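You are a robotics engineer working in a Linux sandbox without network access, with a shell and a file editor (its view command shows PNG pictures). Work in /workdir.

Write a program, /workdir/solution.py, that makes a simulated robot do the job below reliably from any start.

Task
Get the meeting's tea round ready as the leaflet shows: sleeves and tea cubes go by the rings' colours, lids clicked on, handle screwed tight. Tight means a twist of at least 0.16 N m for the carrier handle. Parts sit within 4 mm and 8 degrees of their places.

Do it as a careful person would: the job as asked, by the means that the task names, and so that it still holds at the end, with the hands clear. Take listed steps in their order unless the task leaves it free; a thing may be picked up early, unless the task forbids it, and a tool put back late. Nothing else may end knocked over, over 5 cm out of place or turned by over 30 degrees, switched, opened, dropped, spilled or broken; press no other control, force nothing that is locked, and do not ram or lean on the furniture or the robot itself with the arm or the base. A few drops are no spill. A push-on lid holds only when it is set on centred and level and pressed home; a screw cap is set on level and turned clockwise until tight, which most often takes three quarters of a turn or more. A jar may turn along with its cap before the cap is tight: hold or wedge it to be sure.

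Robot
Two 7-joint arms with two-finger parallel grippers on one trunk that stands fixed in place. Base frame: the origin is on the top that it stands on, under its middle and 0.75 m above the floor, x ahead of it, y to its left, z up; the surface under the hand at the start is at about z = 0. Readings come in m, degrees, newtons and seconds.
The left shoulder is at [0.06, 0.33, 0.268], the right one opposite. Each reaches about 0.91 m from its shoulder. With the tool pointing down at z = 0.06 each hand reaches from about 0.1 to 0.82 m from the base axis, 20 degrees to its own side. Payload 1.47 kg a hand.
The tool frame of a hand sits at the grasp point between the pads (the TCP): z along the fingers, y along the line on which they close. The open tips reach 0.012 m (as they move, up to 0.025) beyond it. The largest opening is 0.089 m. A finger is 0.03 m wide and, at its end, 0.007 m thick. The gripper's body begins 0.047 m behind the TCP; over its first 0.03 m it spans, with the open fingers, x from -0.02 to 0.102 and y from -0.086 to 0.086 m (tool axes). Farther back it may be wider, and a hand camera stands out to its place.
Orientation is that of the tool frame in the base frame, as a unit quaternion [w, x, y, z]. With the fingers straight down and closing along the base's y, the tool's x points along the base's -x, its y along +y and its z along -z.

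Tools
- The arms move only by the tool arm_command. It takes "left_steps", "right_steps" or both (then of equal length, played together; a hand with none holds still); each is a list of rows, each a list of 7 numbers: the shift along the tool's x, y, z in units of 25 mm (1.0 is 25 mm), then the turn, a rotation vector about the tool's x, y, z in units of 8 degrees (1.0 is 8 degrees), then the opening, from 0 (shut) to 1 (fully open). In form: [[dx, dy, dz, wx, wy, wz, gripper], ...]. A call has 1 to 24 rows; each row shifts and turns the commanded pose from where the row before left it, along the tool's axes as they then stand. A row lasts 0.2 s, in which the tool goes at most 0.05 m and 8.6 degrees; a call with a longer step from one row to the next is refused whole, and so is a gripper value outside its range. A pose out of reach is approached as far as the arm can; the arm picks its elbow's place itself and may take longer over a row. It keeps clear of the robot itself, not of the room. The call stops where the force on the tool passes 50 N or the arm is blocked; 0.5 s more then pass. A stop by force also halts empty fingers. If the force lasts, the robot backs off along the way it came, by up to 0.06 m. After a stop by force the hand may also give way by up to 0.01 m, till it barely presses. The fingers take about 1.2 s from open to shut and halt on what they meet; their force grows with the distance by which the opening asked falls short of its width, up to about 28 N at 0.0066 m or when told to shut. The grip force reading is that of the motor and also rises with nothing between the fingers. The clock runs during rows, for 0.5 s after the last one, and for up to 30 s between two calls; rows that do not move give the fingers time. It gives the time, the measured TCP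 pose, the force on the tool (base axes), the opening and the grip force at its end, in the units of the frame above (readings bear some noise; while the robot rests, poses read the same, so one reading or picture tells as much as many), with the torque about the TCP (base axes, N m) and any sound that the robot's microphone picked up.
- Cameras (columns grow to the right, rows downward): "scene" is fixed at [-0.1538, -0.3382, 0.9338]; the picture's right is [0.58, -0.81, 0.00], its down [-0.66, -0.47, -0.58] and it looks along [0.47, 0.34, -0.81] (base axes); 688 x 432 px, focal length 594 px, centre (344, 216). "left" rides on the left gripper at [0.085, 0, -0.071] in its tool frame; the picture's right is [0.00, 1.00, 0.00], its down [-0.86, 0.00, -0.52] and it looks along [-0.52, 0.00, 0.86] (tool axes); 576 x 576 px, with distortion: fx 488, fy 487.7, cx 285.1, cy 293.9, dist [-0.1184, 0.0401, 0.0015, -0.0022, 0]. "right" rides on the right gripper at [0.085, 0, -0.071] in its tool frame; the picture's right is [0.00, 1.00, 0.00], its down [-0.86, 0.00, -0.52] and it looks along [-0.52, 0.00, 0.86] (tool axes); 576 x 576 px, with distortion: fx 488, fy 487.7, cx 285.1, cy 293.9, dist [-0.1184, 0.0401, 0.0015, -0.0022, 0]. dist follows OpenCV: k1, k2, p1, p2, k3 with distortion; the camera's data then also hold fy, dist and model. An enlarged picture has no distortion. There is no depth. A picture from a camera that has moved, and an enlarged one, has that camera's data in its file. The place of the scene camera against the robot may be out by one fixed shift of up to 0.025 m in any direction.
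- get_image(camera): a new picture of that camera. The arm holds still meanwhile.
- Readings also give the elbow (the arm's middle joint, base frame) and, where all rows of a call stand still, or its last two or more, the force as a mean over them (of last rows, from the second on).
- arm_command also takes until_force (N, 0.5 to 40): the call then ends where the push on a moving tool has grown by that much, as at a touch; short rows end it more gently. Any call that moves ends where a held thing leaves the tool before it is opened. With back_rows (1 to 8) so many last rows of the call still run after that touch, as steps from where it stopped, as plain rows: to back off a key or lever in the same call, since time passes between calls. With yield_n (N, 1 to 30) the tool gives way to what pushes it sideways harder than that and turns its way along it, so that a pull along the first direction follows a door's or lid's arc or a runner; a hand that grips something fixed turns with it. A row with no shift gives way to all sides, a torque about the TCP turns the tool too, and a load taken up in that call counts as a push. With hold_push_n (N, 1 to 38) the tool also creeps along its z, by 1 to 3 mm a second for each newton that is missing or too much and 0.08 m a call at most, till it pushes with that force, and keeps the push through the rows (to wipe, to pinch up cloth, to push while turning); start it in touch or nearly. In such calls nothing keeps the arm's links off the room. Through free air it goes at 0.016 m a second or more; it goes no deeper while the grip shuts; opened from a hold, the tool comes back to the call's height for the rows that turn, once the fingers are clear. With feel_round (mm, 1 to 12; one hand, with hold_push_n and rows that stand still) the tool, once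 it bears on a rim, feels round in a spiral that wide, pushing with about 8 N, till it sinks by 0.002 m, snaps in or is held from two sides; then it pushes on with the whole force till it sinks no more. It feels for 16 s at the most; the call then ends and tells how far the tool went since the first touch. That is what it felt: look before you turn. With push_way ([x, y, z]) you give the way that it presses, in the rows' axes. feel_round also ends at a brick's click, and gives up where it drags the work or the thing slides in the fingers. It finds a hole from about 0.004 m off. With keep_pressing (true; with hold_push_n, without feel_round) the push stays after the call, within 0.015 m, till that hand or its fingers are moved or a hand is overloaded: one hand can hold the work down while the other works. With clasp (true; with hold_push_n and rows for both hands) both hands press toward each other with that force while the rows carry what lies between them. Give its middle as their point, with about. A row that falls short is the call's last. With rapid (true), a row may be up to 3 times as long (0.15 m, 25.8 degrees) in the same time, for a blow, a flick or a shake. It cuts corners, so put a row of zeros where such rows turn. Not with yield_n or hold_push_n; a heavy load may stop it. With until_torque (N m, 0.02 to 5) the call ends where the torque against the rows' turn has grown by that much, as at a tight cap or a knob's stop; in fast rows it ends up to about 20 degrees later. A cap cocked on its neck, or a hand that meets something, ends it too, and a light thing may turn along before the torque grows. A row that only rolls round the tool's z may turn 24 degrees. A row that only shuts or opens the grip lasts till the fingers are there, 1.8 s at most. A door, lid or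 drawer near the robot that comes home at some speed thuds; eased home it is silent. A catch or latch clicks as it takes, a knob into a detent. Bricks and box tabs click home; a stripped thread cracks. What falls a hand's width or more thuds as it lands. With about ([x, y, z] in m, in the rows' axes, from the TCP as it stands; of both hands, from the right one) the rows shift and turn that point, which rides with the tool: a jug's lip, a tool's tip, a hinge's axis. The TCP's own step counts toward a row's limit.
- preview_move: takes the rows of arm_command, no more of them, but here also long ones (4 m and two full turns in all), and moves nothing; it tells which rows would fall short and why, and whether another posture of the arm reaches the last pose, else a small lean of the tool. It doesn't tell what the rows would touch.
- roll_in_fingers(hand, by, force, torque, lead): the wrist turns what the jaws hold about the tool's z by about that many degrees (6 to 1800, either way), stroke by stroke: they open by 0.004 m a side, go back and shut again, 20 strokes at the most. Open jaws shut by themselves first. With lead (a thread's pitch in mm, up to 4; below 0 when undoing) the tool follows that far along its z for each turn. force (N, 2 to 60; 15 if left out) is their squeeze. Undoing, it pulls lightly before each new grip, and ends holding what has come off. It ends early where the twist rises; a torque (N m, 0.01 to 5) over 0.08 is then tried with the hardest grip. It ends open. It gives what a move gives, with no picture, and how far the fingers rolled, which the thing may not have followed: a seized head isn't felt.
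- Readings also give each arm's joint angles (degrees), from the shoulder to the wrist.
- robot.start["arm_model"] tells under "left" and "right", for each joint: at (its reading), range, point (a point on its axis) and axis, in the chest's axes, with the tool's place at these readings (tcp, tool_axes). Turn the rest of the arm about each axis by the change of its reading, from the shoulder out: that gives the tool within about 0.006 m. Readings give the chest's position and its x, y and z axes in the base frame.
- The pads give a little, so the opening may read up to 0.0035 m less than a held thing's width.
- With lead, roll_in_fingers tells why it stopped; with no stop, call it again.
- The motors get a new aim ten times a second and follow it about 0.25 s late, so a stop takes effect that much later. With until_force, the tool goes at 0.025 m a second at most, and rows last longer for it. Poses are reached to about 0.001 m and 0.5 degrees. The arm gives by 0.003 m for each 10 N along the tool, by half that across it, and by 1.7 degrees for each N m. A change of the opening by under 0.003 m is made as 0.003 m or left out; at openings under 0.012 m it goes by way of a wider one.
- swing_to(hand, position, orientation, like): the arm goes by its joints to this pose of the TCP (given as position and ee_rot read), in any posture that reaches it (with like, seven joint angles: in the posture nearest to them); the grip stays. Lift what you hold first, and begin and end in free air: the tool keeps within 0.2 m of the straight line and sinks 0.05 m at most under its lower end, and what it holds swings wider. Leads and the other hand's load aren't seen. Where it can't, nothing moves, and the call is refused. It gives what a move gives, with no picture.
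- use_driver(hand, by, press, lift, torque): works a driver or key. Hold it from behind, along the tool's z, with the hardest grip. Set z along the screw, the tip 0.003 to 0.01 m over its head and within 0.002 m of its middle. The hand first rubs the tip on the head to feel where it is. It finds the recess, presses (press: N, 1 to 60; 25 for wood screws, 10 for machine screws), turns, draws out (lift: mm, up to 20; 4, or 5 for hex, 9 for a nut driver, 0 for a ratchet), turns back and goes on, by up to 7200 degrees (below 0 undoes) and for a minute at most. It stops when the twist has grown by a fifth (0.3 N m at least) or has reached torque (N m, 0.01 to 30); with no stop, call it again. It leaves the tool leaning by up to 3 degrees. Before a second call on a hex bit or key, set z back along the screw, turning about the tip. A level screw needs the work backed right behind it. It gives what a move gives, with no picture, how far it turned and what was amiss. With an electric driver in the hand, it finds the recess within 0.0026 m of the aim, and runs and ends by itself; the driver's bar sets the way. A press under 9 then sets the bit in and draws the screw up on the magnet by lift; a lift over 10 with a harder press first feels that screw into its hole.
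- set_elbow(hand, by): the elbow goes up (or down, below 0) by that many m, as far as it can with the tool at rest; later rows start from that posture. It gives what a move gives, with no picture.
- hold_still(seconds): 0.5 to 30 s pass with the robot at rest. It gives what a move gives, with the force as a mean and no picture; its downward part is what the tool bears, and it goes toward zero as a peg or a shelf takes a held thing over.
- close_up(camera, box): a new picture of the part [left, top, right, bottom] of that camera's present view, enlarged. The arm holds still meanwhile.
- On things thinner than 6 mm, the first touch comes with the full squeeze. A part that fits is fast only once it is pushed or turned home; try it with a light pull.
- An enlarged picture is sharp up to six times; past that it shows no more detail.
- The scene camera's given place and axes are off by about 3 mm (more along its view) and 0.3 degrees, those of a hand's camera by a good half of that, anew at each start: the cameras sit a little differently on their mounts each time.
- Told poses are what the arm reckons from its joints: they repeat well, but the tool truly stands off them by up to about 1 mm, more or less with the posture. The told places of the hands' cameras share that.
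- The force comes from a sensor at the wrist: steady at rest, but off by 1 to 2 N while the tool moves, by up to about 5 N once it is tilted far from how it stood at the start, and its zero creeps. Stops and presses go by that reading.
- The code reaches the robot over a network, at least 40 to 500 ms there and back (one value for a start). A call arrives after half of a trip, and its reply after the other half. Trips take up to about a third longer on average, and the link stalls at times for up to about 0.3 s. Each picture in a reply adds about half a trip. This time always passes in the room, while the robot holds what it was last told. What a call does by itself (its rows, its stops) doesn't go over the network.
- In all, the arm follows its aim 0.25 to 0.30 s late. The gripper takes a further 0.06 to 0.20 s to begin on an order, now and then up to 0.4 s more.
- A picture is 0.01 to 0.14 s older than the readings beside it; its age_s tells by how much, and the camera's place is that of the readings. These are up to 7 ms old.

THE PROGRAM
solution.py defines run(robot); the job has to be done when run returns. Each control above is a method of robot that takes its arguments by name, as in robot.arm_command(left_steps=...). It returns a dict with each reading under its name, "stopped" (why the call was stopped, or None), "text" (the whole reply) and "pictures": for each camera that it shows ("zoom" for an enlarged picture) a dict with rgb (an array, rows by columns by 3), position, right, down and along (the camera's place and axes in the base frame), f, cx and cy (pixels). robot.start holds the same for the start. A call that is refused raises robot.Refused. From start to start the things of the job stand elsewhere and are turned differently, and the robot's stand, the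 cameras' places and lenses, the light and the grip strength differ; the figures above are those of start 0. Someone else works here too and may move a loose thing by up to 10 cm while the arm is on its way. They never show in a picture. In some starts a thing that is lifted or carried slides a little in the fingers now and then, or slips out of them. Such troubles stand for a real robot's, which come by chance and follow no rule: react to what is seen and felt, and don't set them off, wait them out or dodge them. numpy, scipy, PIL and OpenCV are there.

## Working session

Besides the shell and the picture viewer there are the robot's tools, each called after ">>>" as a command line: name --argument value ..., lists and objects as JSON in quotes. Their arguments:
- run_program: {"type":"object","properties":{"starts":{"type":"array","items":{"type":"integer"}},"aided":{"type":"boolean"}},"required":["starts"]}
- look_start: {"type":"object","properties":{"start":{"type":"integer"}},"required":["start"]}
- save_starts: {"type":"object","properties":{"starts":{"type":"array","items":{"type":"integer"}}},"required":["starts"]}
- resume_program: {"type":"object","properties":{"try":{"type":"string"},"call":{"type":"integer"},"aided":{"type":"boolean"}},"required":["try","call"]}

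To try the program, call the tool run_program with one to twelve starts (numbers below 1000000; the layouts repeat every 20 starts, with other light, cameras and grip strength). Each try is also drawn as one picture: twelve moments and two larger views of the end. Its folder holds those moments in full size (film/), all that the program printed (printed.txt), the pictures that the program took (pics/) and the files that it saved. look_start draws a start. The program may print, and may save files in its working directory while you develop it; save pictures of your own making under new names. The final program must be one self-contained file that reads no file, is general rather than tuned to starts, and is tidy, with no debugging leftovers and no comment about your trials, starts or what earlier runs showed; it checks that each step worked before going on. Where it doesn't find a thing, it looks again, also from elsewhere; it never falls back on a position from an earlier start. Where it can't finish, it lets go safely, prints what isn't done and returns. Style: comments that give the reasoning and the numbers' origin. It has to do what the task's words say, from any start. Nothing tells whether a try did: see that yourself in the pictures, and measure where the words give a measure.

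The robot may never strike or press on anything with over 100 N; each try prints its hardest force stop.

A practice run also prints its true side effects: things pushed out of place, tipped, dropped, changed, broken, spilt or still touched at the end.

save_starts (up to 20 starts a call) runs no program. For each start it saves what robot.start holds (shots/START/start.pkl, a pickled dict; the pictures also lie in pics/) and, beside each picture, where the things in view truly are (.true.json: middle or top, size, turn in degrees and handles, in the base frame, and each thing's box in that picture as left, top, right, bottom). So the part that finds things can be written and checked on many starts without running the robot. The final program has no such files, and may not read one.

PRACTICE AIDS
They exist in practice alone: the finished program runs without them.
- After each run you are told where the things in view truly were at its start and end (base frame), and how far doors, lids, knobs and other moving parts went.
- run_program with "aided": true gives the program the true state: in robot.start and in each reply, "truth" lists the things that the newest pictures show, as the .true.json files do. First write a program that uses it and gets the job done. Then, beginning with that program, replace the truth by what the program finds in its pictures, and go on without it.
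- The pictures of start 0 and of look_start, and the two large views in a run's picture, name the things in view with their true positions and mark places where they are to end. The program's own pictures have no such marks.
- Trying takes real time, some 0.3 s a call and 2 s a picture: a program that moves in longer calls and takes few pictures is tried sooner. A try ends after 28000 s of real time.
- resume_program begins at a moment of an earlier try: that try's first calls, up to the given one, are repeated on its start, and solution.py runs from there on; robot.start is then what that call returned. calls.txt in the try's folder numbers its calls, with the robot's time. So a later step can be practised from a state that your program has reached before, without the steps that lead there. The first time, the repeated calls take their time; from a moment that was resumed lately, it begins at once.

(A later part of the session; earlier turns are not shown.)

```bash
cd /workdir && cat runs/013_start0/trace.txt | cut -c1-230
```

```text
   23 calib left [-0.7, 1.4, -2.4] [381.6, 50.2, 36.0] ['blue', 'yellow', 'red', 'green']
   62 calib right [-1.7, -0.2, -1.0] [381.9, 50.0, 35.9] ['blue', 'yellow', 'red', 'green']
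   81 search#56 cpu13 found 17 missing ['handle']
   81 plan yellow sleeve right cost0.5 lean0/0 roll7/1 open74 goal[334, 98] cpu1.6 call57
   99   inspect#60 yellow sleeve 0.95 @[357, -110, 21] t0 err[-0.2, -0.0, -0.6] tt0 
   99 plan yellow sleeve right cost0.4 lean0/0 roll1/-5 open74 goal[334, 98] cpu1.5 call61
  107   inspect#65 yellow sleeve 0.99 @[357, -110, 21] t0 err[-0.4, -0.1, -0.6] tt0 
  114   load#71 yellow sleeve 0.98 @[334, 98, 60] t0 err[-0.4, 0.3, 0.2] tt0 w 57.2 in tool [0.6, -0.5, 33.2] 
  114   aim [333.9, 98.2, 30.0] carrier [381.8, 50.0, 36.0] -0.1 0.99
  122   touch -1.8 at [335.0, 98.4] F [-0.1, 0.0, 1.1] 
  126   inspect#80 yellow sleeve 0.97 @[335, 98, 44] t0 err[-0.4, -0.0, -0.2] tt0 
  126   => yellow sleeve OK 0.18
  126 plan red sleeve right cost0.4 lean0/0 roll3/6 open74 goal[430, 2] cpu1.9 call81
  132   inspect#84 red sleeve 1.00 @[452, -110, 21] t0 err[-0.3, -0.3, -0.8] tt0 
  132 plan red sleeve right cost0.4 lean0/0 roll16/18 open74 goal[430, 2] cpu1.8 call85
  141   inspect#89 red sleeve 0.98 @[452, -110, 22] t0 err[-0.0, -0.3, -0.1] tt0 
  147   load#95 red sleeve 1.0 @[429, 1, 60] t0 err[0.1, -0.6, -0.5] tt0 w 56.8 in tool [-0.2, -0.5, 34.5] 
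  147   aim [429.9, 1.9, 29.8] carrier [382.0, 50.0, 35.8] -0.1 0.99
  151   touch -1.8 at [430.0, 2.1] F [-0.6, -0.3, 0.9] 
  156   inspect#101 red sleeve 0.99 @[430, 2, 44] t0 err[0.2, -0.5, -0.4] tt0 
  156   => red sleeve OK 0.16
  162 plan green sleeve left cost0.8 lean0/0 roll-20/-10 open74 goal[430, 98] cpu2.0 call104
  167   inspect#107 green sleeve 1.00 @[357, 210, 21] t0 err[-0.4, 0.2, -0.6] tt0 
  167 plan green sleeve left cost0.4 lean0/0 roll-9/-14 open74 goal[430, 98] cpu2.0 call108
  177   inspect#112 green sleeve 1.00 @[357, 210, 22] t0 err[-0.2, 0.0, -0.2] tt0 
  183   load#118 green sleeve 0.99 @[430, 98, 59] t0 err[-0.1, -0.4, -0.7] tt0 w 57.2 in tool [0.7, -0.1, 33.4] 
  183   aim [430.0, 98.1, 29.8] carrier [381.9, 50.1, 35.8] -0.0 1.0
  191   touch -1.2 at [430.7, 98.5] F [-0.1, 0.1, 0.8] 
  195   inspect#127 green sleeve 0.95 @[430, 99, 44] t0 err[-0.8, 0.7, -0.2] tt0 
  195   => green sleeve OK 0.16
  195 plan blue sleeve left cost0.4 lean0/0 roll-21/-18 open74 goal[334, 2] cpu2.1 call128
  201   inspect#131 blue sleeve 1.00 @[452, 210, 21] t0 err[-0.4, 0.2, -0.7] tt0 
  201 plan blue sleeve left cost0.4 lean0/0 roll-18/-15 open74 goal[334, 2] cpu2.2 call132
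  209   inspect#136 blue sleeve 1.00 @[452, 210, 22] t0 err[-0.1, 0.0, -0.2] tt0 
  212    #137 arm_command {} | the held thing left the tool | {} [451.7, 209.6, 41.7] w 0.06 F [-0.2, 0.3, 0.0] M [-0.06, -0.03, -0.01]
  218   load#143 blue sleeve 0.56 @[336, -2, 55] t11 err[-115.8, -212.1, 33.4] tt0 w 57.2 in tool [6.9, -0.4, 38.6] 
  218   aim [333.7, 2.0, 29.7] carrier [381.7, 49.9, 35.7] -0.0 1.0
  227   touch -2.8 at [333.3, 2.5] F [-0.5, 0.1, 0.1] 
  231   inspect#152 blue sleeve 0.00 @[335, -1, 47] t0 err[-116.5, -210.7, 24.8] tt0 LOST
  231   => blue sleeve FAILED 0.00
  236 search#156 cpu1 found ['blue sleeve@[454, 214, 16] t0 err[1.9, 3.7, -6.3] tt0', 'handle@[240, 30, 22] t89'] missing []
  236 plan blue sleeve left cost0.6 lean0/0 roll-52/-19 open74 goal[334, 2] cpu2.1 call157
  243   inspect#160 blue sleeve 0.75 @[451, 212, 18] t0 err[-0.9, 1.8, -3.9] tt0 
  243 plan blue sleeve left cost0.6 lean0/0 roll-45/-27 open74 goal[334, 2] cpu2.2 call161
  251   inspect#165 blue sleeve 0.80 @[451, 212, 19] t0 err[-1.0, 1.7, -3.0] tt0 
  259   load#171 blue sleeve 0.95 @[334, 0, 62] t1 err[-0.8, 0.1, -1.1] tt0 w 57.6 in tool [2.5, 0.5, 31.4] 
  259   aim [333.4, 2.0, 29.8] carrier [381.4, 49.9, 35.8] -0.1 0.96
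  263   touch -2.0 at [334.1, 2.2] F [0.0, 0.1, 0.8] 
  267   inspect#177 blue sleeve 0.76 @[333, 2, 44] t0 err[-1.0, -0.3, -0.2] tt0 
  267   => blue sleeve OK 0.12
  267 plan cup left cost0.1 lean0/0 roll-17/-12 open76 goal[333, 98] cpu1.1 call178
  272   inspect#181 cup 0.89 @[357, 305, 38] t0 err[-0.3, 0.2, -0.1] tt0 
  272 plan cup left cost0.0 lean0/0 roll-10/-4 open76 goal[333, 98] cpu1.2 call182
  280   inspect#186 cup 0.74 @[357, 305, 38] t0 err[-0.2, 0.1, -0.3] tt0 
  288   load#192 cup 0.83 @[335, 96, 102] t1 err[1.1, -1.3, 2.8] tt0 w 56.8 in tool [2.0, -0.1, 66.8] 
  288   aim [333.6, 98.2, 13.8] carrier [381.6, 50.1, 35.7] -0.1 1.0
  298   touch 2.4 at [333.7, 98.0] F [0.1, 0.5, 0.7] stop
  303   inspect#202 cup 0.89 @[333, 99, 44] t0 err[-0.6, 0.5, 0.3] tt0 
  303   => cup OK 0.17
  303 plan cup left cost0.0 lean0/0 roll4/2 open76 goal[430, 98] cpu0.9 call203
  307   inspect#206 cup 0.84 @[452, 305, 38] t0 err[-0.2, 0.3, -0.1] tt0 
  307 plan cup left cost0.0 lean0/0 roll3/1 open76 goal[430, 98] cpu0.9 call207
  315   inspect#211 cup 0.77 @[452, 305, 38] t0 err[-0.1, -0.0, -0.1] tt0 
  322   load#217 cup 0.82 @[429, 99, 98] t0 err[-0.9, 0.6, -0.2] tt0 w 57.6 in tool [0.1, -0.1, 69.4] 
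  322   aim [429.6, 98.3, 13.7] carrier [381.6, 50.4, 35.7] -0.1 1.0
  333   touch -1.5 at [429.9, 98.8] F [-0.3, 0.6, 1.7] 
  337   inspect#227 cup 0.84 @[430, 98, 44] t0 err[0.1, 0.3, 0.1] tt0 
  337   => cup OK 0.14
  343 plan cup right cost0.5 lean0/0 roll14/7 open76 goal[429, 2] cpu1.1 call230
  348   inspect#233 cup 0.85 @[439, -192, 38] t0 err[-0.2, -0.1, 0.4] tt0 
  348 plan cup right cost0.0 lean0/0 roll16/9 open76 goal[429, 2] cpu1.1 call234
  357   inspect#238 cup 0.81 @[439, -192, 38] t0 err[-0.3, -0.2, -0.3] tt0 
  363   load#244 cup 0.77 @[429, 3, 98] t1 err[0.3, 0.1, 0.1] tt0 w 57.6 in tool [0.1, -0.2, 69.7] 
  363   aim [430.0, 2.0, 13.6] carrier [382.1, 50.1, 35.7] -0.1 0.95
  374   touch -1.1 at [430.7, 2.5] F [0.2, -0.1, 1.9] 
  378   inspect#254 cup 0.93 @[430, 2, 45] t0 err[-0.2, 0.2, 0.8] tt0 
  378   => cup OK 0.31
  378 plan cup right cost1.5 lean0/0 roll10/9 open76 goal[334, 2] cpu0.7 call255
  384   inspect#258 cup 0.86 @[237, -317, 38] t0 err[-0.3, -0.0, 0.3] tt0 
  384 plan cup right cost1.5 lean0/0 roll-0/-2 open76 goal[334, 2] cpu0.7 call259
  393   inspect#263 cup 0.00 @[237, -317, 39] t0 err[0.1, 0.5, 1.2] tt0 LOST
  396   take FAILED cup
  402 search#269 cpu0 found ['cup@[236, -317, 38] t0 err[-0.8, 0.5, 0.3] tt0'] missing []
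  406    preview: left hand would fall short: row 5, 6 (row 5: the arm would meet the other arm; short by 0.082 m and 0.0 degrees; another posture of the arm reaches th
  407 plan cup right cost1.7 lean0/0 roll34/18 open76 goal[334, 2] cpu0.8 call273
  411   inspect#276 cup 0.82 @[237, -317, 39] t0 err[-0.1, 0.2, 1.0] tt0 
  411 plan cup right cost1.5 lean0/0 roll22/20 open76 goal[334, 2] cpu0.8 call277
  420   inspect#281 cup 0.76 @[237, -317, 38] t0 err[-0.4, 0.0, -0.4] tt0 
  428   load#287 cup 0.79 @[333, 3, 97] t1 err[-0.1, 0.6, -0.8] tt1 w 57.2 in tool [0.2, -0.7, 71.2] 
  428   aim [333.7, 2.2, 13.7] carrier [381.8, 50.0, 35.7] -0.1 1.0
  438   touch 0.8 at [334.8, 2.3] F [-0.2, 0.1, 0.6] stop
  442   inspect#297 cup 0.96 @[334, 3, 48] t0 err[-0.0, 0.7, 0.4] tt1 
  442   => cup FAILED 1.19
  442 plan cup right cost0.1 lean0/0 roll18/18 open76 goal[334, 2] cpu2.0 call298
  448   inspect#301 cup 0.87 @[334, 3, 48] t0 err[-0.0, 0.6, 0.1] tt1 
  448 plan cup right cost0.0 lean0/0 roll16/16 open76 goal[334, 2] cpu1.9 call302
  456   inspect#306 cup 0.79 @[334, 2, 47] t0 err[-0.1, 0.3, -0.5] tt1 
  462   load#312 cup 0.79 @[334, 2, 98] t1 err[-0.2, 1.2, 2.0] tt1 w 57.6 in tool [0.4, 0.2, 68.8] 
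  462   aim [333.7, 2.1, 13.6] carrier [381.8, 49.9, 35.6] -0.1 1.0
  469   touch -0.3 at [333.5, 2.2] F [-0.2, 0.0, 0.0] stop
  473   inspect#319 cup 0.57 @[330, 4, 48] t10 err[-4.3, 3.2, 0.5] tt0 
  473   => cup FAILED 1.65
  473 plan cup right cost1.1 lean10/0 roll-5/-5 open76 goal[334, 2] cpu2.0 call320
  478   inspect#323 cup 0.79 @[334, 2, 49] t0 err[-0.3, 0.6, 1.3] tt0 
  478 plan cup right cost0.3 lean0/0 roll39/24 open76 goal[334, 2] cpu1.8 call324
  487   inspect#328 cup 0.75 @[333, 1, 48] t0 err[-0.9, 0.4, -0.3] tt0 
  493   load#334 cup 0.79 @[333, 3, 98] t1 err[0.3, 1.4, 1.6] tt1 w 57.6 in tool [0.3, 0.8, 70.7] 
  493   aim [333.8, 2.1, 13.6] carrier [382.0, 50.0, 35.6] -0.2 0.99
  503    #340 arm_command {'until_force': 2} | the held thing left the tool | {} [335.4, 1.9, 83.5] w 0.0572 F [-0.2, -0.1, 1.8] M [0.0, -0.03, 0.0]
  504   touch -1.9 at [333.7, 2.1] F [-0.4, -0.1, 0.9] 
  508   inspect#345 cup 0.99 @[334, 2, 45] t0 err[-0.1, 0.7, 0.9] tt0 
  508   => cup OK 0.34
  508 plan blue cube right cost0.4 lean0/0 roll-17/39 open38 goal[334, 2] cpu0.1 call346
  512   inspect#349 blue cube 0.96 @[225, -121, 18] t24 err[-3.9, -1.9, -1.8] tt0 yaw1 
  512 plan blue cube right cost2.3 lean13/12 roll-18/-51 open38 goal[334, 2] cpu0.2 call350
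  519   inspect#354 blue cube 0.86 @[228, -120, 18] t20 err[-1.4, -0.6, -2.2] tt0 yaw-0 
  526   load#360 blue cube 0.91 @[334, 2, 98] t0 err[0.5, -0.4, -0.4] tt21 yaw1 w 24.8 in tool [1.4, 0.3, 25.7] 
  526   aim [334.2, 1.6, 30.7] carrier [381.8, 50.2, 35.7] -0.1 0.99
  538   inspect#369 blue cube 0.94 @[334, 5, 32] t11 err[-1.3, -0.4, 0.6] tt0 yaw1 
  538   => blue cube FAILED 1.42
  538 plan green cube right cost0.8 lean0/0 roll5/41 open38 goal[430, 98] cpu0.1 call370
  542   inspect#373 green cube 1.00 @[286, -172, 16] t0 err[-1.7, -1.0, -3.9] tt0 yaw1 
  542 plan green cube right cost0.6 lean0/0 roll6/41 open38 goal[430, 98] cpu0.1 call374
  548   inspect#378 green cube 0.94 @[287, -172, 18] t6 err[-1.2, -0.9, -2.2] tt0 yaw0 
  556   load#384 green cube 1.0 @[429, 98, 97] t3 err[-0.6, -0.7, -1.1] tt6 yaw-0 w 24.0 in tool [1.1, -0.5, 25.9] 
  556   aim [429.9, 98.5, 30.7] carrier [381.6, 50.2, 35.8] -0.1 0.89
  566   inspect#392 green cube 1.00 @[429, 102, 36] t0 err[-0.9, 2.1, 5.5] tt0 yaw-0 
  566   => green cube FAILED 1.77
  566    preview: right hand would fall short: row 2, 3, 4, 5 (row 2: joint 1 at its end (1 is at the shoulder); short by 0.136 m and 23.0 degrees; another posture of t
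  574 plan red cube left cost1.0 lean0/0 roll1/42 open38 goal[429, 2] cpu0.2 call396
  579   inspect#399 red cube 1.00 @[209, 185, 16] t0 err[-1.4, 1.8, -3.9] tt0 yaw-1 
  579 plan red cube left cost0.6 lean0/0 roll1/42 open38 goal[429, 2] cpu0.2 call400
  586   inspect#404 red cube 1.00 @[209, 184, 17] t4 err[-1.3, 1.1, -2.6] tt0 yaw-1 
  594   load#410 red cube 1.0 @[429, 2, 97] t1 err[-0.9, -0.1, -1.8] tt4 yaw-0 w 24.0 in tool [1.6, 0.0, 25.0] 
  594   aim [429.7, 1.8, 30.8] carrier [381.6, 50.0, 35.9] -0.1 1.0
  602   inspect#416 red cube 0.79 @[431, 2, 31] t9 err[-1.9, -0.2, -0.1] tt0 yaw3 
  602   => red cube FAILED 1.13
  602 plan yellow cube left cost1.0 lean5/0 roll22/40 open38 goal[334, 98] cpu0.1 call417
  607   inspect#420 yellow cube 1.00 @[246, 338, 19] t0 err[-1.0, -0.2, -1.4] tt0 yaw-1 
  612 plan yellow cube right cost1.9 lean0/0 roll40/33 open38 goal[334, 98] cpu0.1 call423
  626   inspect#428 yellow cube 1.00 @[247, 338, 18] t4 err[0.3, -0.4, -1.6] tt0 yaw-0 
  634   load#434 yellow cube 1.0 @[333, 99, 97] t1 err[0.1, -0.2, -0.9] tt4 yaw-0 w 24.0 in tool [-0.3, -0.3, 26.2] 
  634   aim [333.4, 98.6, 31.0] carrier [381.7, 50.1, 35.9] -0.1 0.94
  646   inspect#443 yellow cube 1.00 @[333, 99, 32] t8 err[-1.0, 0.8, 1.2] tt0 yaw-3 
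  646   => yellow cube FAILED 1.51
  646 plan blue cube NONE cpu0.4
  646 plan blue cube NONE cpu0.4
  646   take FAILED blue cube
  646 plan red cube NONE cpu0.4
  646 plan red cube NONE cpu0.4
  646   take FAILED red cube
  646 plan yellow cube NONE cpu0.4
  646 plan yellow cube NONE cpu0.4
  646   take FAILED yellow cube
  646 plan green cube NONE cpu0.4
  646 plan green cube NONE cpu0.4
  646   take FAILED green cube
  646 plan blue cube NONE cpu0.4
  646 plan blue cube NONE cpu0.4
  646   take FAILED blue cube
  646 plan red cube NONE cpu0.4
  646 plan red cube NONE cpu0.4
  646   take FAILED red cube
  646 plan yellow cube NONE cpu0.4
  646 plan yellow cube NONE cpu0.4
  646   take FAILED yellow cube
  646 plan green cube NONE cpu0.4
  646 plan green cube NONE cpu0.4
  646   take FAILED green cube
  646 plan blue cube NONE cpu0.4
  646 plan blue cube NONE cpu0.4
  646   take FAILED blue cube
  646 plan red cube NONE cpu0.4
  646 plan red cube NONE cpu0.4
  646   take FAILED red cube
  646 plan yellow cube NONE cpu0.4
  646 plan yellow cube NONE cpu0.4
  646   take FAILED yellow cube
  646 plan green cube NONE cpu0.4
  646 plan green cube NONE cpu0.4
  646   take FAILED green cube
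  646 plan blue cube NONE cpu0.4
  646 plan blue cube NONE cpu0.4
  646   take FAILED blue cube
  646 plan red cube NONE cpu0.4
  646 plan red cube NONE cpu0.4
  646   take FAILED red cube
  646 plan yellow cube NONE cpu0.4
  646 plan yellow cube NONE cpu0.4
  646   take FAILED yellow cube
  646 plan green cube NONE cpu0.4
  646 plan green cube NONE cpu0.4
  646   take FAILED green cube
  664 END real1050 cpu79 mem242
```

```bash
cd /workdir && for s in 6 7 16; do echo "=== $s"; grep -v "NONE\|take FAILED" runs/013_start$s/trace.txt | grep -v "^ *[0-9]* plan\|  aim" | cut -c1-170 | awk '{print}' | sed 's/ in tool/ it/' ; done | head -330 | grep -v "sleeve [01]\.\(9\|00\).* t0 " 
```

```text
=== 6
   24 calib left [0.4, 1.3, -0.5] [332.2, 0.5, 36.0] ['blue', 'yellow', 'red', 'green']
   65 calib right [0.8, 0.5, -1.3] [331.5, -0.4, 35.9] ['blue', 'yellow', 'red', 'green']
   85 search#55 cpu16 found 18 missing []
  128    #72 arm_command {'until_force': 2} | the held thing left the tool | {} [285.2, 47.8, 63.7] w 0.0576 F [0.4, 0.1, 1.7] M [0.01, 0.05, 0.01]
  130   touch -2.4 at [283.5, 48.1] F [-0.3, -0.6, 0.4] 
  134   => yellow sleeve OK 0.22
  152    #87 arm_command {} | the held thing left the tool | {} [391.7, -160.5, 41.9] w 0.0592 F [-0.2, 0.0, 0.5] M [0.0, -0.03, 0.0]
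  168   touch -1.3 at [380.0, -48.5] F [0.2, -0.1, -0.3] 
  172   => red sleeve OK 0.21
  203   touch -1.3 at [380.3, 46.9] F [-0.1, -0.1, 0.5] 
  207   => green sleeve OK 0.12
  245   touch -1.9 at [284.5, -47.9] F [-0.1, -0.4, 1.7] 
  249   => blue sleeve OK 0.07
  254    preview: right hand would fall short: row 4, 5, 6, 7, 8 (row 4: the arm would meet the other arm; short by 0.03 m and 1.0 degrees; another posture of the arm r
  254    preview: right hand would fall short: row 4, 5, 6, 7, 8 (row 4: the arm would meet the other arm; short by 0.031 m and 0.0 degrees; another posture of the arm 
  254    preview: right hand would fall short: row 3, 4, 5, 6, 7, 8 (row 3: the arm would meet the other arm; short by 0.004 m and 0.0 degrees; another posture of the a
  259   inspect#161 cup 0.78 @[195, 336, 38] t0 err[0.6, 0.5, 0.1] tt0 
  266    preview: right hand would fall short: row 4, 5, 6, 7, 8 (row 4: the arm would meet the other arm; short by 0.028 m and 0.0 degrees; another posture of the arm 
  266    preview: right hand would fall short: row 4, 5, 6, 7, 8 (row 4: the arm would meet the other arm; short by 0.085 m and 2.0 degrees; another posture of the arm 
  266    preview: right hand would fall short: row 4, 5, 6, 7, 8 (row 4: the arm would meet the other arm; short by 0.022 m and 0.0 degrees; another posture of the arm 
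  276   inspect#172 cup 0.78 @[194, 335, 38] t0 err[0.5, 0.2, -0.4] tt0 
  279    #173 arm_command {} | the held thing left the tool | {} [197.1, 335.1, 76.1] w 0.0596 F [0.1, -0.3, 0.5] M [0.04, 0.0, -0.01]
  288   load#179 cup 0.84 @[285, 50, 98] t0 err[0.7, 0.5, 0.1] tt0 w 58.1 it [11.6, -0.4, 68.0] 
  297   touch -1.7 at [284.0, 48.2] F [-0.2, 0.2, 0.5] 
  301   inspect#188 cup 0.83 @[285, 48, 44] t0 err[0.6, 0.3, 0.4] tt0 
  301   => cup OK 0.13
  306   inspect#192 cup 0.85 @[427, 270, 38] t0 err[0.3, 0.4, -0.2] tt0 
  314   inspect#197 cup 0.77 @[427, 270, 38] t0 err[0.5, 0.5, -0.4] tt0 
  322   load#203 cup 0.85 @[381, 49, 98] t0 err[0.8, -0.0, 0.1] tt0 w 57.6 it [0.0, -0.3, 69.9] 
  333   touch -1.4 at [380.6, 47.6] F [0.3, 0.1, 1.3] stop
  337   inspect#213 cup 0.92 @[381, 48, 45] t0 err[0.6, 0.9, 0.6] tt0 
  337   => cup OK 0.27
  337    preview: left hand would fall short: row 3, 4, 5, 6 (row 3: the arm would meet the other arm; short by 0.065 m and 5.0 degrees; another posture of the arm reac
  337    preview: left hand would fall short: row 3, 4, 5, 6 (row 3: the arm would meet the other arm; short by 0.062 m and 3.0 degrees; another posture of the arm reac
  337    preview: left hand would fall short: row 3, 4, 5, 6 (row 3: the arm would meet the other arm; short by 0.07 m and 8.0 degrees; another posture of the arm reach
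  337    preview: left hand would fall short: row 3, 4, 5, 6 (row 3: the arm would meet the other arm; short by 0.05 m and 0.0 degrees; another posture of the arm reach
  348   inspect#223 cup 0.80 @[201, -331, 38] t0 err[-0.8, 0.8, 0.1] tt0 
  352    preview: left hand would fall short: row 4, 5, 6, 7, 8 (row 4: the arm would meet the other arm; short by 0.014 m and 0.0 degrees; another posture of the arm r
  352    preview: left hand would fall short: row 4, 5, 6, 7, 8 (row 4: the arm would meet the other arm; short by 0.016 m and 0.0 degrees; another posture of the arm r
  352    preview: left hand would fall short: row 4, 5, 6, 7, 8 (row 4: the arm would meet the other arm; short by 0.019 m and 0.0 degrees; another posture of the arm r
  362   inspect#234 cup 0.81 @[201, -332, 38] t0 err[-0.9, 0.5, -0.1] tt0 
  372   load#240 cup 0.78 @[285, -46, 100] t1 err[1.5, 0.9, 2.4] tt0 w 56.8 it [12.7, -0.0, 65.7] 
  381   touch -0.2 at [283.2, -48.0] F [-0.4, -0.5, -0.5] stop
  385   inspect#249 cup 0.90 @[283, -48, 45] t0 err[0.4, 0.1, 0.9] tt0 
  385   => cup OK 0.28
  390   inspect#253 cup 0.86 @[401, -255, 38] t0 err[-0.7, 0.1, -0.2] tt0 
  399   inspect#258 cup 0.81 @[402, -255, 38] t0 err[-0.4, -0.1, 0.0] tt0 
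  407   load#264 cup 0.79 @[381, -47, 101] t0 err[0.9, 0.7, 2.9] tt0 w 57.6 it [1.0, -0.1, 66.9] 
  416    #269 arm_command {'until_force': 2} | the held thing left the tool | {} [379.2, -49.7, 80.1] w 0.0576 F [-0.1, 0.0, 2.0] M [0.06, -0.02, 0.0]
  417   touch -1.6 at [379.6, -48.6] F [-0.1, -0.6, 0.4] 
  421   inspect#274 cup 0.90 @[379, -48, 45] t0 err[-0.6, 0.6, 1.0] tt0 
  421   => cup OK 0.32
  425    preview: left hand would fall short: row 5, 6, 7, 8 (row 5: the arm would meet the other arm; short by 0.041 m and 1.0 degrees; another posture of the arm reac
  425    preview: left hand would fall short: row 5, 7, 8, 9 (row 5: the arm would meet the other arm; short by 0.021 m and 1.0 degrees; another posture of the arm reac
  425    preview: left hand would fall short: row 5, 6, 7, 8 (row 5: the arm would meet the robot's body; short by 0.083 m and 2.0 degrees; another posture of the arm r
  425    preview: left hand would fall short: row 7, 8 (row 7: the arm would meet the other arm; short by 0.03 m and 0.0 degrees; another posture of the arm reaches the
  425    preview: left hand would fall short: row 4, 5, 6, 7, 8 (row 4: the arm would meet the robot's body; short by 0.033 m and 1.0 degrees; another posture of the ar
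  425    preview: left hand would fall short: row 5, 7, 8, 9 (row 5: the arm would meet the other arm; short by 0.024 m and 1.0 degrees; another posture of the arm reac
  425    preview: left hand would fall short: row 5, 6, 7, 8 (row 5: the arm would meet the robot's body; short by 0.083 m and 2.0 degrees; another posture of the arm r
  425    preview: left hand would fall short: row 7, 8 (row 7: the arm would meet the other arm; short by 0.033 m and 0.0 degrees; another posture of the arm reaches th
  425    preview: left hand would fall short: row 4, 5, 6, 7, 8 (row 4: the arm would meet the robot's body; short by 0.034 m and 1.0 degrees; another posture of the ar
  425    preview: left hand would fall short: row 5, 7, 8, 9 (row 5: the arm would meet the other arm; short by 0.024 m and 1.0 degrees; another posture of the arm reac
  425    preview: left hand would fall short: row 7, 8 (row 7: the arm would meet the other arm; short by 0.035 m and 0.0 degrees; another posture of the arm reaches th
  425    preview: left hand would fall short: row 4, 5, 6, 7, 8, 9 (row 4: the arm would meet the robot's body; short by 0.079 m and 3.0 degrees; another posture of the
  425    preview: left hand would fall short: row 5, 6, 7, 8 (row 5: the arm would meet the robot's body; short by 0.083 m and 2.0 degrees; another posture of the arm r
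  425    preview: left hand would fall short: row 7, 8 (row 7: the arm would meet the other arm; short by 0.046 m and 0.0 degrees; another posture of the arm reaches th
  435   inspect#295 green cube 1.00 @[147, -187, 18] t6 err[-2.1, 0.8, -2.1] tt0 yaw-0 
  440    preview: left hand would fall short: row 5, 7 (row 5: the arm would meet the other arm; short by 0.024 m and 0.0 degrees; another posture of the arm reaches th
  440    preview: left hand would fall short: row 5, 7, 8 (row 5: the arm would meet the other arm; short by 0.009 m and 0.0 degrees; another posture of the arm reaches
  440    preview: left hand would fall short: row 5, 6, 7, 8 (row 5: the arm would meet the other arm; short by 0.059 m and 1.0 degrees; another posture of the arm reac
  453   inspect#306 green cube 1.00 @[149, -187, 18] t0 err[-0.3, 0.9, -2.0] tt0 yaw-0 
  463   load#312 green cube 0.53 @[377, 47, 95] t22 err[-5.1, -1.8, -4.0] tt5 yaw-1 w 24.9 it [-5.3, 0.3, 28.9] 
  476   inspect#321 green cube 1.00 @[385, 47, 32] t8 err[0.6, -0.7, 0.9] tt0 yaw1 
  476   => green cube FAILED 1.31
  482   inspect#327 blue cube 1.00 @[164, -148, 16] t0 err[-1.7, -1.7, -4.0] tt0 yaw-0 
  489   inspect#332 blue cube 0.22 @[168, -147, 14] t20 err[-34.5, 86.5, -5.6] tt0 yaw27 LOST
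  493    preview: right hand would fall short: row 3, 4, 5 (row 3: the arm would meet the other arm; short by 0.009 m and 0.0 degrees; another posture of the arm reache
  493    preview: right hand would fall short: row 5, 6, 7 (row 5: the arm would meet the other arm; short by 0.009 m and 3.0 degrees; another posture of the arm reache
  493    preview: right hand would fall short: row 3, 4, 5 (row 3: the arm would meet the other arm; short by 0.01 m and 2.0 degrees; another posture of the arm reaches
  493    preview: right hand would fall short: row 4 (row 4: the arm would meet the other arm; short by 0.01 m and 0.0 degrees; another posture of the arm reaches the l
  507   inspect#345 red cube 0.96 @[144, 187, 16] t0 err[0.9, 3.2, -4.3] tt0 yaw1 
  513    preview: right hand would fall short: row 5, 6, 7 (row 5: the arm would meet the other arm; short by 0.019 m and 0.0 degrees; another posture of the arm reache
  513    preview: right hand would fall short: row 5, 6, 7 (row 5: the arm would meet the other arm; short by 0.019 m and 2.0 degrees; another posture of the arm reache
  513    preview: right hand would fall short: row 5, 6, 7 (row 5: the arm would meet the other arm; short by 0.02 m and 2.0 degrees; another posture of the arm reaches
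  527   inspect#357 red cube 0.97 @[144, 186, 18] t0 err[0.8, 2.5, -2.5] tt0 yaw1 
  536   load#363 red cube 1.0 @[380, -49, 97] t1 err[0.2, 2.2, -2.1] tt0 yaw0 w 24.0 it [1.9, -0.4, 25.7] 
  548   inspect#372 red cube 1.00 @[378, -52, 31] t5 err[0.1, 0.1, -0.4] tt0 yaw-2 
  548   => red cube FAILED 1.19
  553    preview: right hand would fall short: row 4, 5, 6, 7, 8, 9 (row 4: the arm would meet the other arm; short by 0.029 m and 2.0 degrees; another posture of the a
  553    preview: right hand would fall short: row 5, 6, 7, 8 (row 5: the arm would meet the other arm; short by 0.094 m and 5.0 degrees; another posture of the arm rea
  560   inspect#381 yellow cube 1.00 @[164, 254, 21] t8 err[1.0, -0.4, 0.7] tt0 yaw-1 
  564    preview: right hand would fall short: row 4, 5, 6, 7, 8 (row 4: the arm would meet the other arm; short by 0.014 m and 1.0 degrees; another posture of the arm 
  564    preview: right hand would fall short: row 5, 6, 7, 8 (row 5: the arm would meet the other arm; short by 0.046 m and 2.0 degrees; another posture of the arm rea
  575   inspect#391 yellow cube 1.00 @[162, 256, 18] t0 err[-0.9, 1.7, -1.6] tt0 yaw0 
  583   load#397 yellow cube 1.0 @[285, 48, 97] t0 err[0.6, 2.3, -1.5] tt0 yaw-0 w 24.0 it [1.0, -0.3, 31.5] 
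  595   inspect#406 yellow cube 1.00 @[286, 45, 31] t6 err[1.2, 0.0, 0.5] tt0 yaw-3 
  595   => yellow cube FAILED 0.90
  606 search#411 cpu0 found ['blue cube@[201, -238, 17] t16 err[-1.4, -3.6, -3.0] tt0 yaw-1'] missing []
  613   inspect#415 blue cube 0.95 @[200, -234, 17] t0 err[-2.2, 0.2, -3.1] tt0 yaw0 
  618    preview: left hand would fall short: row 5, 6, 7 (row 5: the arm would meet the other arm; short by 0.037 m and 2.0 degrees; another posture of the arm reaches
  618    preview: left hand would fall short: row 1, 2, 3, 4, 5, 6, 7, 8, 9, 10, 11, 12, 13 (row 1: the arm would meet the robot's body; short by 0.044 m and 14.0 degre
  625   inspect#424 blue cube 1.00 @[200, -232, 18] t0 err[-2.2, 1.9, -2.1] tt0 yaw0 
  630    preview: left hand would fall short: row 5, 6, 7 (row 5: the arm would meet the other arm; short by 0.037 m and 2.0 degrees; another posture of the arm reaches
  630    preview: left hand would fall short: row 1, 2, 3, 4, 5, 6, 7, 8, 9, 10, 11, 12, 13 (row 1: the arm would meet the robot's body; short by 0.044 m and 14.0 degre
  630    preview: left hand would fall short: row 5, 6, 7, 8 (row 5: the arm would meet the other arm; short by 0.032 m and 2.0 degrees; another posture of the arm reac
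  641   inspect#435 blue cube 1.00 @[200, -233, 19] t0 err[-2.3, 1.1, -1.4] tt0 yaw0 
  651   load#441 blue cube 1.0 @[286, -47, 97] t0 err[-2.3, -1.0, -1.4] tt0 yaw0 w 24.0 it [3.4, -0.5, 27.4] 
  663   inspect#450 blue cube 0.26 @[274, -47, 31] t0 err[-15.4, 0.8, 0.2] tt0 yaw-10 LOST
  663   => blue cube FAILED 0.04
  676 search#455 cpu0 found [] missing ['blue cube']
  680 search#459 cpu0 found [] missing ['blue cube']
  688 search#463 cpu0 found [] missing ['blue cube']
  691 search#466 cpu0 found [] missing ['blue cube']
  695 search#470 cpu0 found [] missing ['blue cube']
  699 search#473 cpu0 found [] missing ['blue cube']
  706 search#477 cpu0 found [] missing ['blue cube']
  712 search#481 cpu0 found [] missing ['blue cube']
  720 search#486 cpu0 found [] missing ['blue cube']
  724 search#489 cpu0 found [] missing ['blue cube']
  732 search#494 cpu0 found [] missing ['blue cube']
  735 search#497 cpu0 found [] missing ['blue cube']
  742 search#501 cpu0 found [] missing ['blue cube']
  746 search#504 cpu0 found [] missing ['blue cube']
  754 search#508 cpu0 found [] missing ['blue cube']
  757 search#511 cpu0 found [] missing ['blue cube']
  765 search#515 cpu0 found [] missing ['blue cube']
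  768 search#518 cpu0 found [] missing ['blue cube']
  771 END real1186 cpu62 mem251
=== 7
   27 calib left [0.4, -1.1, -0.0] [382.4, 50.2, 36.0] ['blue', 'yellow', 'red', 'green']
   75 calib right [0.2, 1.8, -1.0] [381.7, 49.5, 36.0] ['blue', 'yellow', 'red', 'green']
   99 search#55 cpu16 found 18 missing []
  149   touch -1.4 at [333.6, 97.4] F [-0.1, 0.0, -0.1] 
  154   => yellow sleeve OK 0.16
  193   touch -1.3 at [430.1, 2.2] F [0.1, 0.3, 0.3] 
  198   => red sleeve OK 0.16
  240   touch -1.3 at [430.1, 97.1] F [0.0, 0.2, 0.4] 
  245   => green sleeve OK 0.17
  281   touch -2.1 at [334.9, 1.6] F [0.4, 0.5, 0.8] 
  286   => blue sleeve OK 0.22
  293    preview: right hand would fall short: row 3, 4, 5, 6, 7, 8 (row 3: the arm would meet the other arm; short by 0.054 m and 1.0 degrees; another posture of the a
  293    preview: right hand would fall short: row 3, 4, 5, 6, 7, 8 (row 3: the arm would meet the robot's body; short by 0.082 m and 3.0 degrees; another posture of th
  293    preview: right hand would fall short: row 3, 4, 5, 6, 7, 8 (row 3: the arm would meet the other arm; short by 0.032 m and 1.0 degrees; another posture of the a
  293    preview: right hand would fall short: row 3, 4, 5, 6, 7, 8, 9 (row 3: the arm would meet the robot's body; short by 0.075 m and 3.0 degrees; another posture of
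  293    preview: right hand would fall short: row 4, 5, 6, 7, 8 (row 4: the arm would meet the other arm; short by 0.111 m and 3.0 degrees; another posture of the arm 
  301   inspect#165 cup 0.74 @[178, 365, 35] t17 err[-0.2, -0.2, 0.0] tt17 
  307    preview: right hand would fall short: row 3, 4, 5, 6, 7, 8 (row 3: the arm would meet the other arm; short by 0.054 m and 1.0 degrees; another posture of the a
< truncated lines 149-184 >
...rt: row 3, 4, 5, 6, 7, 8 (row 3: the arm would meet the other arm; short by 0.033 m and 1.0 degrees; another posture of the a
  360    preview: right hand would fall short: row 3, 4, 5, 6, 7, 8, 9 (row 3: the arm would meet the robot's body; short by 0.075 m and 3.0 degrees; another posture of
  360    preview: right hand would fall short: row 4, 5, 6, 7, 8 (row 4: the arm would meet the other arm; short by 0.111 m and 3.0 degrees; another posture of the arm 
  360    preview: right hand would fall short: row 3, 4, 5, 6, 7, 8, 9 (row 3: the arm would meet the other arm; short by 0.011 m and 1.0 degrees; another posture of th
  360    preview: right hand would fall short: row 3, 4, 5, 6, 7, 8 (row 3: the arm would meet the other arm; short by 0.009 m and 0.0 degrees; another posture of the a
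  370   inspect#231 cup 0.75 @[178, 365, 35] t17 err[0.1, -0.2, 0.2] tt17 
  376   inspect#235 cup 0.82 @[452, 305, 38] t0 err[0.3, 0.2, -0.3] tt0 
  385   inspect#240 cup 0.75 @[452, 305, 38] t0 err[0.2, 0.2, -0.4] tt0 
  396   load#246 cup 0.8 @[431, 98, 100] t1 err[1.4, -1.2, 2.8] tt0 w 57.6 it [1.9, -0.0, 67.0] 
  409    #252 arm_command {'until_force': 2} | the held thing left the tool | {} [428.8, 99.6, 81.0] w 0.0576 F [0.1, 0.1, 1.9] M [-0.07, -0.02, -0.02]
  410   touch -1.9 at [429.9, 98.1] F [0.3, 0.3, 1.3] 
  415   inspect#257 cup 0.87 @[430, 99, 44] t0 err[0.6, -0.2, 0.1] tt0 
  415   => cup OK 0.27
  424   inspect#263 cup 0.85 @[180, -120, 36] t19 err[0.1, 0.0, -0.2] tt19 
  434   inspect#268 cup 0.80 @[180, -120, 36] t19 err[0.3, -0.1, -0.5] tt19 
  437    #269 arm_command {} | the held thing left the tool | {} [168.0, -118.9, 72.2] w 0.0596 F [0.0, 0.4, 0.9] M [-0.03, 0.01, -0.04]
  445   load#275 cup 0.83 @[335, 1, 98] t2 err[0.1, 0.2, -0.5] tt2 w 58.0 it [1.3, 1.5, 69.0] 
  457   touch -1.5 at [334.2, 2.2] F [0.1, 0.3, -0.1] 
  462   inspect#285 cup 0.88 @[335, 2, 45] t0 err[0.5, 0.1, 0.6] tt0 
  462   => cup OK 0.16
  469   inspect#289 cup 0.82 @[247, -297, 38] t0 err[0.4, 0.1, -0.1] tt0 
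  479   inspect#294 cup 0.76 @[247, -297, 38] t0 err[0.4, 0.1, -0.0] tt0 
  488   load#300 cup 0.83 @[432, 0, 100] t0 err[1.6, -0.8, 2.2] tt0 w 57.6 it [1.5, -0.4, 67.2] 
  499    #305 arm_command {'until_force': 2} | the held thing left the tool | {} [428.9, 3.3, 80.7] w 0.0576 F [-0.2, 0.6, 1.6] M [-0.07, 0.05, -0.02]
  500   touch -1.7 at [430.5, 2.2] F [-0.3, 0.4, 1.1] 
  506   inspect#310 cup 0.84 @[430, 3, 44] t0 err[0.3, -0.2, 0.2] tt0 
  506   => cup OK 0.21
  512    preview: right hand would fall short: row 3, 4, 5, 6, 7, 8 (row 3: the arm would meet the other arm; short by 0.062 m and 1.0 degrees; another posture of the a
  512    preview: right hand would fall short: row 3, 4, 5, 6, 7, 8 (row 3: the arm would meet the robot's body; short by 0.082 m and 3.0 degrees; another posture of th
  512    preview: right hand would fall short: row 3, 4, 5, 6, 7, 8 (row 3: the arm would meet the other arm; short by 0.036 m and 1.0 degrees; another posture of the a
  512    preview: right hand would fall short: row 3, 4, 5, 6, 7, 8, 9 (row 3: the arm would meet the robot's body; short by 0.076 m and 3.0 degrees; another posture of
  512    preview: right hand would fall short: row 4, 5, 6, 7, 8 (row 4: the arm would meet the other arm; short by 0.11 m and 3.0 degrees; another posture of the arm r
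  512    preview: right hand would fall short: row 3, 4, 5, 6, 7, 8, 9 (row 3: the arm would meet the other arm; short by 0.014 m and 1.0 degrees; another posture of th
  512    preview: right hand would fall short: row 3, 4, 5, 6, 7, 8 (row 3: the arm would meet the other arm; short by 0.009 m and 0.0 degrees; another posture of the a
  512    preview: right hand would fall short: row 3, 4, 5, 6, 7, 8, 9 (row 3: the arm would meet the other arm; short by 0.025 m and 2.0 degrees; another posture of th
  512    preview: right hand would fall short: row 3, 4, 5, 6, 7, 8, 9, 10, 11 (row 3: the arm would meet the robot's body; short by 0.069 m and 5.0 degrees; another po
  524   inspect#326 cup 0.78 @[178, 365, 35] t17 err[0.7, 0.1, -0.1] tt17 
  529    preview: right hand would fall short: row 3, 4, 5, 6, 7, 8 (row 3: the arm would meet the other arm; short by 0.054 m and 1.0 degrees; another posture of the a
  529    preview: right hand would fall short: row 3, 4, 5, 6, 7, 8 (row 3: the arm would meet the robot's body; short by 0.082 m and 3.0 degrees; another posture of th
  529    preview: right hand would fall short: row 3, 4, 5, 6, 7, 8 (row 3: the arm would meet the other arm; short by 0.033 m and 1.0 degrees; another posture of the a
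  529    preview: right hand would fall short: row 3, 4, 5, 6, 7, 8, 9 (row 3: the arm would meet the robot's body; short by 0.075 m and 3.0 degrees; another posture of
  529    preview: right hand would fall short: row 4, 5, 6, 7, 8 (row 4: the arm would meet the other arm; short by 0.109 m and 3.0 degrees; another posture of the arm 
  529    preview: right hand would fall short: row 3, 4, 5, 6, 7, 8 (row 3: the arm would meet the other arm; short by 0.007 m and 1.0 degrees; another posture of the a
  529    preview: right hand would fall short: row 3, 4, 5, 6, 7, 8 (row 3: the arm would meet the other arm; short by 0.009 m and 0.0 degrees; another posture of the a
  529    preview: right hand would fall short: row 4, 5, 6, 7, 8 (row 4: the arm would meet the other arm; short by 0.09 m and 4.0 degrees; another posture of the arm r
  529    preview: right hand would fall short: row 3, 4, 5, 6, 7, 8, 9, 10 (row 3: the arm would meet the robot's body; short by 0.069 m and 4.0 degrees; another postur
  544   inspect#343 cup 0.00 @[178, 365, 35] t17 err[0.9, -0.2, -0.2] tt17 LOST
  556 search#349 cpu0 found ['cup@[178, 365, 35] t17 err[0.6, -0.2, 0.1] tt17'] missing []
  561    preview: right hand would fall short: row 3, 4, 5, 6, 7, 8 (row 3: the arm would meet the other arm; short by 0.051 m and 1.0 degrees; another posture of the a
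  561    preview: right hand would fall short: row 3, 4, 5, 6, 7, 8 (row 3: the arm would meet the robot's body; short by 0.083 m and 3.0 degrees; another posture of th
  561    preview: right hand would fall short: row 3, 4, 5, 6, 7, 8 (row 3: the arm would meet the other arm; short by 0.027 m and 0.0 degrees; another posture of the a
  561    preview: right hand would fall short: row 3, 4, 5, 6, 7, 8, 9 (row 3: the arm would meet the robot's body; short by 0.073 m and 3.0 degrees; another posture of
  561    preview: right hand would fall short: row 3, 4, 5, 6, 7, 8, 9, 10, 11 (row 3: the arm would meet the robot's body; short by 0.062 m and 4.0 degrees; another po
  561    preview: right hand would fall short: row 3, 4, 5, 6, 7, 8, 9 (row 3: the arm would meet the other arm; short by 0.006 m and 0.0 degrees; another posture of th
  561    preview: right hand would fall short: row 3, 4, 5, 6, 7, 8, 9, 10, 11 (row 3: the arm would meet the robot's body; short by 0.047 m and 3.0 degrees; another po
  561    preview: right hand would fall short: row 4, 5, 6, 7, 8 (row 4: the arm would meet the other arm; short by 0.089 m and 4.0 degrees; another posture of the arm 
  561    preview: right hand would fall short: row 3, 4, 5, 6, 7, 8, 9 (row 3: the arm would meet the other arm; short by 0.021 m and 2.0 degrees; another posture of th
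  561    preview: right hand would fall short: row 4, 5, 6, 7, 8, 9, 10 (row 4: the arm would meet the other arm; short by 0.083 m and 4.0 degrees; another posture of t
  567    preview: left hand would fall short: row 4, 5, 6 (row 4: the arm would meet the robot's body; short by 0.045 m and 0.0 degrees; another posture of the arm reac
  569    preview: right hand would fall short: row 4, 5, 6, 7, 8, 9 (row 4: the arm would meet the other arm; short by 0.109 m and 14.0 degrees; another posture of the 
  569    preview: right hand would fall short: row 4, 5, 6, 7, 8, 9, 10 (row 4: the arm would meet the other arm; short by 0.082 m and 4.0 degrees; another posture of t
  569    preview: right hand would fall short: row 4, 5, 6, 7, 8, 9 (row 4: the arm would meet the other arm; short by 0.107 m and 15.0 degrees; another posture of the 
  569    preview: right hand would fall short: row 4, 5, 6, 7, 8, 9 (row 4: the arm would meet the other arm; short by 0.085 m and 4.0 degrees; another posture of the a
  577   inspect#372 cup 0.74 @[178, 365, 35] t17 err[0.9, 0.1, 0.1] tt17 
  582    preview: right hand would fall short: row 3, 4, 5, 6, 7, 8 (row 3: the arm would meet the other arm; short by 0.059 m and 1.0 degrees; another posture of the a
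  582    preview: right hand would fall short: row 3, 4, 5, 6, 7, 8 (row 3: the arm would meet the robot's body; short by 0.085 m and 3.0 degrees; another posture of th
  582    preview: right hand would fall short: row 3, 4, 5, 6, 7, 8 (row 3: the arm would meet the other arm; short by 0.035 m and 1.0 degrees; another posture of the a
  582    preview: right hand would fall short: row 3, 4, 5, 6, 7, 8, 9 (row 3: the arm would meet the robot's body; short by 0.076 m and 3.0 degrees; another posture of
  582    preview: right hand would fall short: row 3, 4, 5, 6, 7, 8, 9, 10 (row 3: the arm would meet the robot's body; short by 0.066 m and 4.0 degrees; another postur
  582    preview: right hand would fall short: row 3, 4, 5, 6, 7, 8 (row 3: the arm would meet the other arm; short by 0.013 m and 1.0 degrees; another posture of the a
  582    preview: right hand would fall short: row 3, 4, 5, 6, 7, 8, 9, 10, 11 (row 3: the arm would meet the robot's body; short by 0.049 m and 3.0 degrees; another po
  582    preview: right hand would fall short: row 3, 4, 5, 6, 7, 8, 9 (row 3: the arm would meet the other arm; short by 0.023 m and 2.0 degrees; another posture of th
  582    preview: right hand would fall short: row 4, 5, 6, 7, 8, 9, 10 (row 4: the arm would meet the other arm; short by 0.085 m and 4.0 degrees; another posture of t
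  588    preview: left hand would fall short: row 4, 5, 6 (row 4: the arm would meet the robot's body; short by 0.047 m and 0.0 degrees; another posture of the arm reac
  590    preview: right hand would fall short: row 4, 5, 6, 7, 8, 9, 10 (row 4: the arm would meet the robot's body; short by 0.084 m and 3.0 degrees; another posture o
  590    preview: right hand would fall short: row 4, 5, 6, 7, 8, 9 (row 4: the arm would meet the other arm; short by 0.109 m and 14.0 degrees; another posture of the 
  590    preview: right hand would fall short: row 4, 5, 6, 7, 8 (row 4: the arm would meet the other arm; short by 0.09 m and 4.0 degrees; another posture of the arm r
  590    preview: right hand would fall short: row 4, 5, 6, 7, 8, 9 (row 4: the arm would meet the other arm; short by 0.106 m and 15.0 degrees; another posture of the 
  593    preview: left hand would fall short: row 4, 5, 6, 7, 8, 9, 10, 11 (row 4: the arm would meet the robot's body; short by 0.07 m and 0.0 degrees; another posture
  594    preview: right hand would fall short: row 4, 5, 6, 7, 8 (row 4: the arm would meet the other arm; short by 0.085 m and 4.0 degrees; another posture of the arm 
  594    preview: right hand would fall short: row 3, 4, 5, 6, 7, 8, 9 (row 3: the arm would meet the other arm; short by 0.022 m and 2.0 degrees; another posture of th
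  594    preview: right hand would fall short: row 4, 5, 6, 7, 8, 9, 10 (row 4: the arm would meet the other arm; short by 0.108 m and 16.0 degrees; another posture of 
  594    preview: right hand would fall short: row 4, 5, 6, 7, 8, 9, 10 (row 4: the arm would meet the other arm; short by 0.084 m and 4.0 degrees; another posture of t
  594    preview: right hand would fall short: row 4, 5, 6, 7, 8 (row 4: the arm would meet the other arm; short by 0.109 m and 3.0 degrees; another posture of the arm 
  594    preview: right hand would fall short: row 4, 5, 6, 7, 8 (row 4: the arm would meet the other arm; short by 0.01 m and 1.0 degrees; another posture of the arm r
  594    preview: right hand would fall short: row 4, 5, 6, 7, 8, 9, 10 (row 4: the arm would meet the other arm; short by 0.081 m and 4.0 degrees; another posture of t
  594    preview: right hand would fall short: row 3, 4, 5, 6, 7, 8, 9 (row 3: the arm would meet the other arm; short by 0.034 m and 3.0 degrees; another posture of th
  594    preview: right hand would fall short: row 3, 4, 5, 6, 7, 8 (row 3: the arm would meet the other arm; short by 0.009 m and 0.0 degrees; another posture of the a
  594    preview: right hand would fall short: row 4, 5, 6, 7, 8, 9 (row 4: the arm would meet the other arm; short by 0.09 m and 8.0 degrees; another posture of the ar
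  600    preview: left hand would fall short: row 4, 5, 6 (row 4: the arm would meet the robot's body; short by 0.042 m and 0.0 degrees; another posture of the arm reac
  610   inspect#410 cup 0.80 @[178, 365, 35] t16 err[0.9, -0.1, -0.2] tt17 
  620   load#416 cup 0.84 @[336, 99, 99] t2 err[1.6, 1.1, 1.0] tt0 w 56.8 it [28.9, 0.5, 64.3] 
  633   touch -1.5 at [334.5, 98.3] F [0.0, -0.5, 1.1] 
  638   inspect#426 cup 0.74 @[334, 98, 44] t0 err[0.8, 0.9, 0.3] tt0 
  638   => cup OK 0.27
  643   inspect#430 yellow cube 1.00 @[262, 350, 18] t0 err[-0.5, -0.8, -1.8] tt0 yaw-1 
  652   inspect#435 yellow cube 1.00 @[262, 351, 18] t5 err[-0.2, -0.4, -1.7] tt0 yaw-1 
  663   load#441 yellow cube 1.0 @[335, 98, 98] t0 err[1.1, 0.5, -0.3] tt5 yaw-0 w 24.0 it [0.9, -0.1, 26.0] 
  678   inspect#450 yellow cube 1.00 @[336, 95, 32] t13 err[-1.3, -0.8, 1.0] tt0 yaw-1 
  678   => yellow cube FAILED 2.49
  683   inspect#454 red cube 1.00 @[285, 244, 16] t0 err[-0.9, 1.3, -3.6] tt0 yaw-0 
  691   inspect#459 red cube 1.00 @[285, 244, 18] t0 err[-1.1, 1.2, -2.4] tt0 yaw-0 
  701   load#465 red cube 1.0 @[430, 2, 93] t0 err[0.4, 1.2, -1.7] tt0 yaw0 w 24.0 it [-0.5, -0.5, 29.4] 
  716   inspect#474 red cube 1.00 @[429, 1, 31] t6 err[0.7, -0.9, 0.1] tt0 yaw-2 
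  716   => red cube FAILED 0.80
  722   inspect#479 blue cube 1.00 @[273, -153, 17] t0 err[0.8, 1.0, -3.0] tt0 yaw1 
  722    preview: left hand would fall short: row 1, 2, 3 (row 1: joint 1 at its end (1 is at the shoulder); short by 0.009 m and 6.0 degrees; another posture of the ar
  743   inspect#487 blue cube 1.00 @[271, -155, 18] t5 err[-0.9, -1.1, -2.1] tt0 yaw1 
  753   load#493 blue cube 1.0 @[333, 2, 95] t0 err[-0.1, -1.5, -2.6] tt5 yaw0 w 24.0 it [-1.9, 0.1, 27.4] 
  768   inspect#502 blue cube 1.00 @[332, 7, 31] t9 err[-1.6, -0.3, 0.4] tt0 yaw-2 
  768   => blue cube FAILED 1.40
  773   inspect#506 green cube 0.97 @[229, -201, 17] t0 err[-1.9, -1.0, -2.8] tt0 yaw0 
  782   inspect#511 green cube 1.00 @[229, -200, 18] t4 err[-1.5, -0.5, -2.1] tt0 yaw0 
  792   load#517 green cube 1.0 @[429, 98, 97] t2 err[-0.2, -0.8, -1.3] tt4 yaw0 w 24.0 it [1.1, 0.2, 26.5] 
  803   inspect#523 green cube 0.88 @[429, 100, 35] t0 err[-1.0, 1.3, 4.2] tt0 yaw-0 
```

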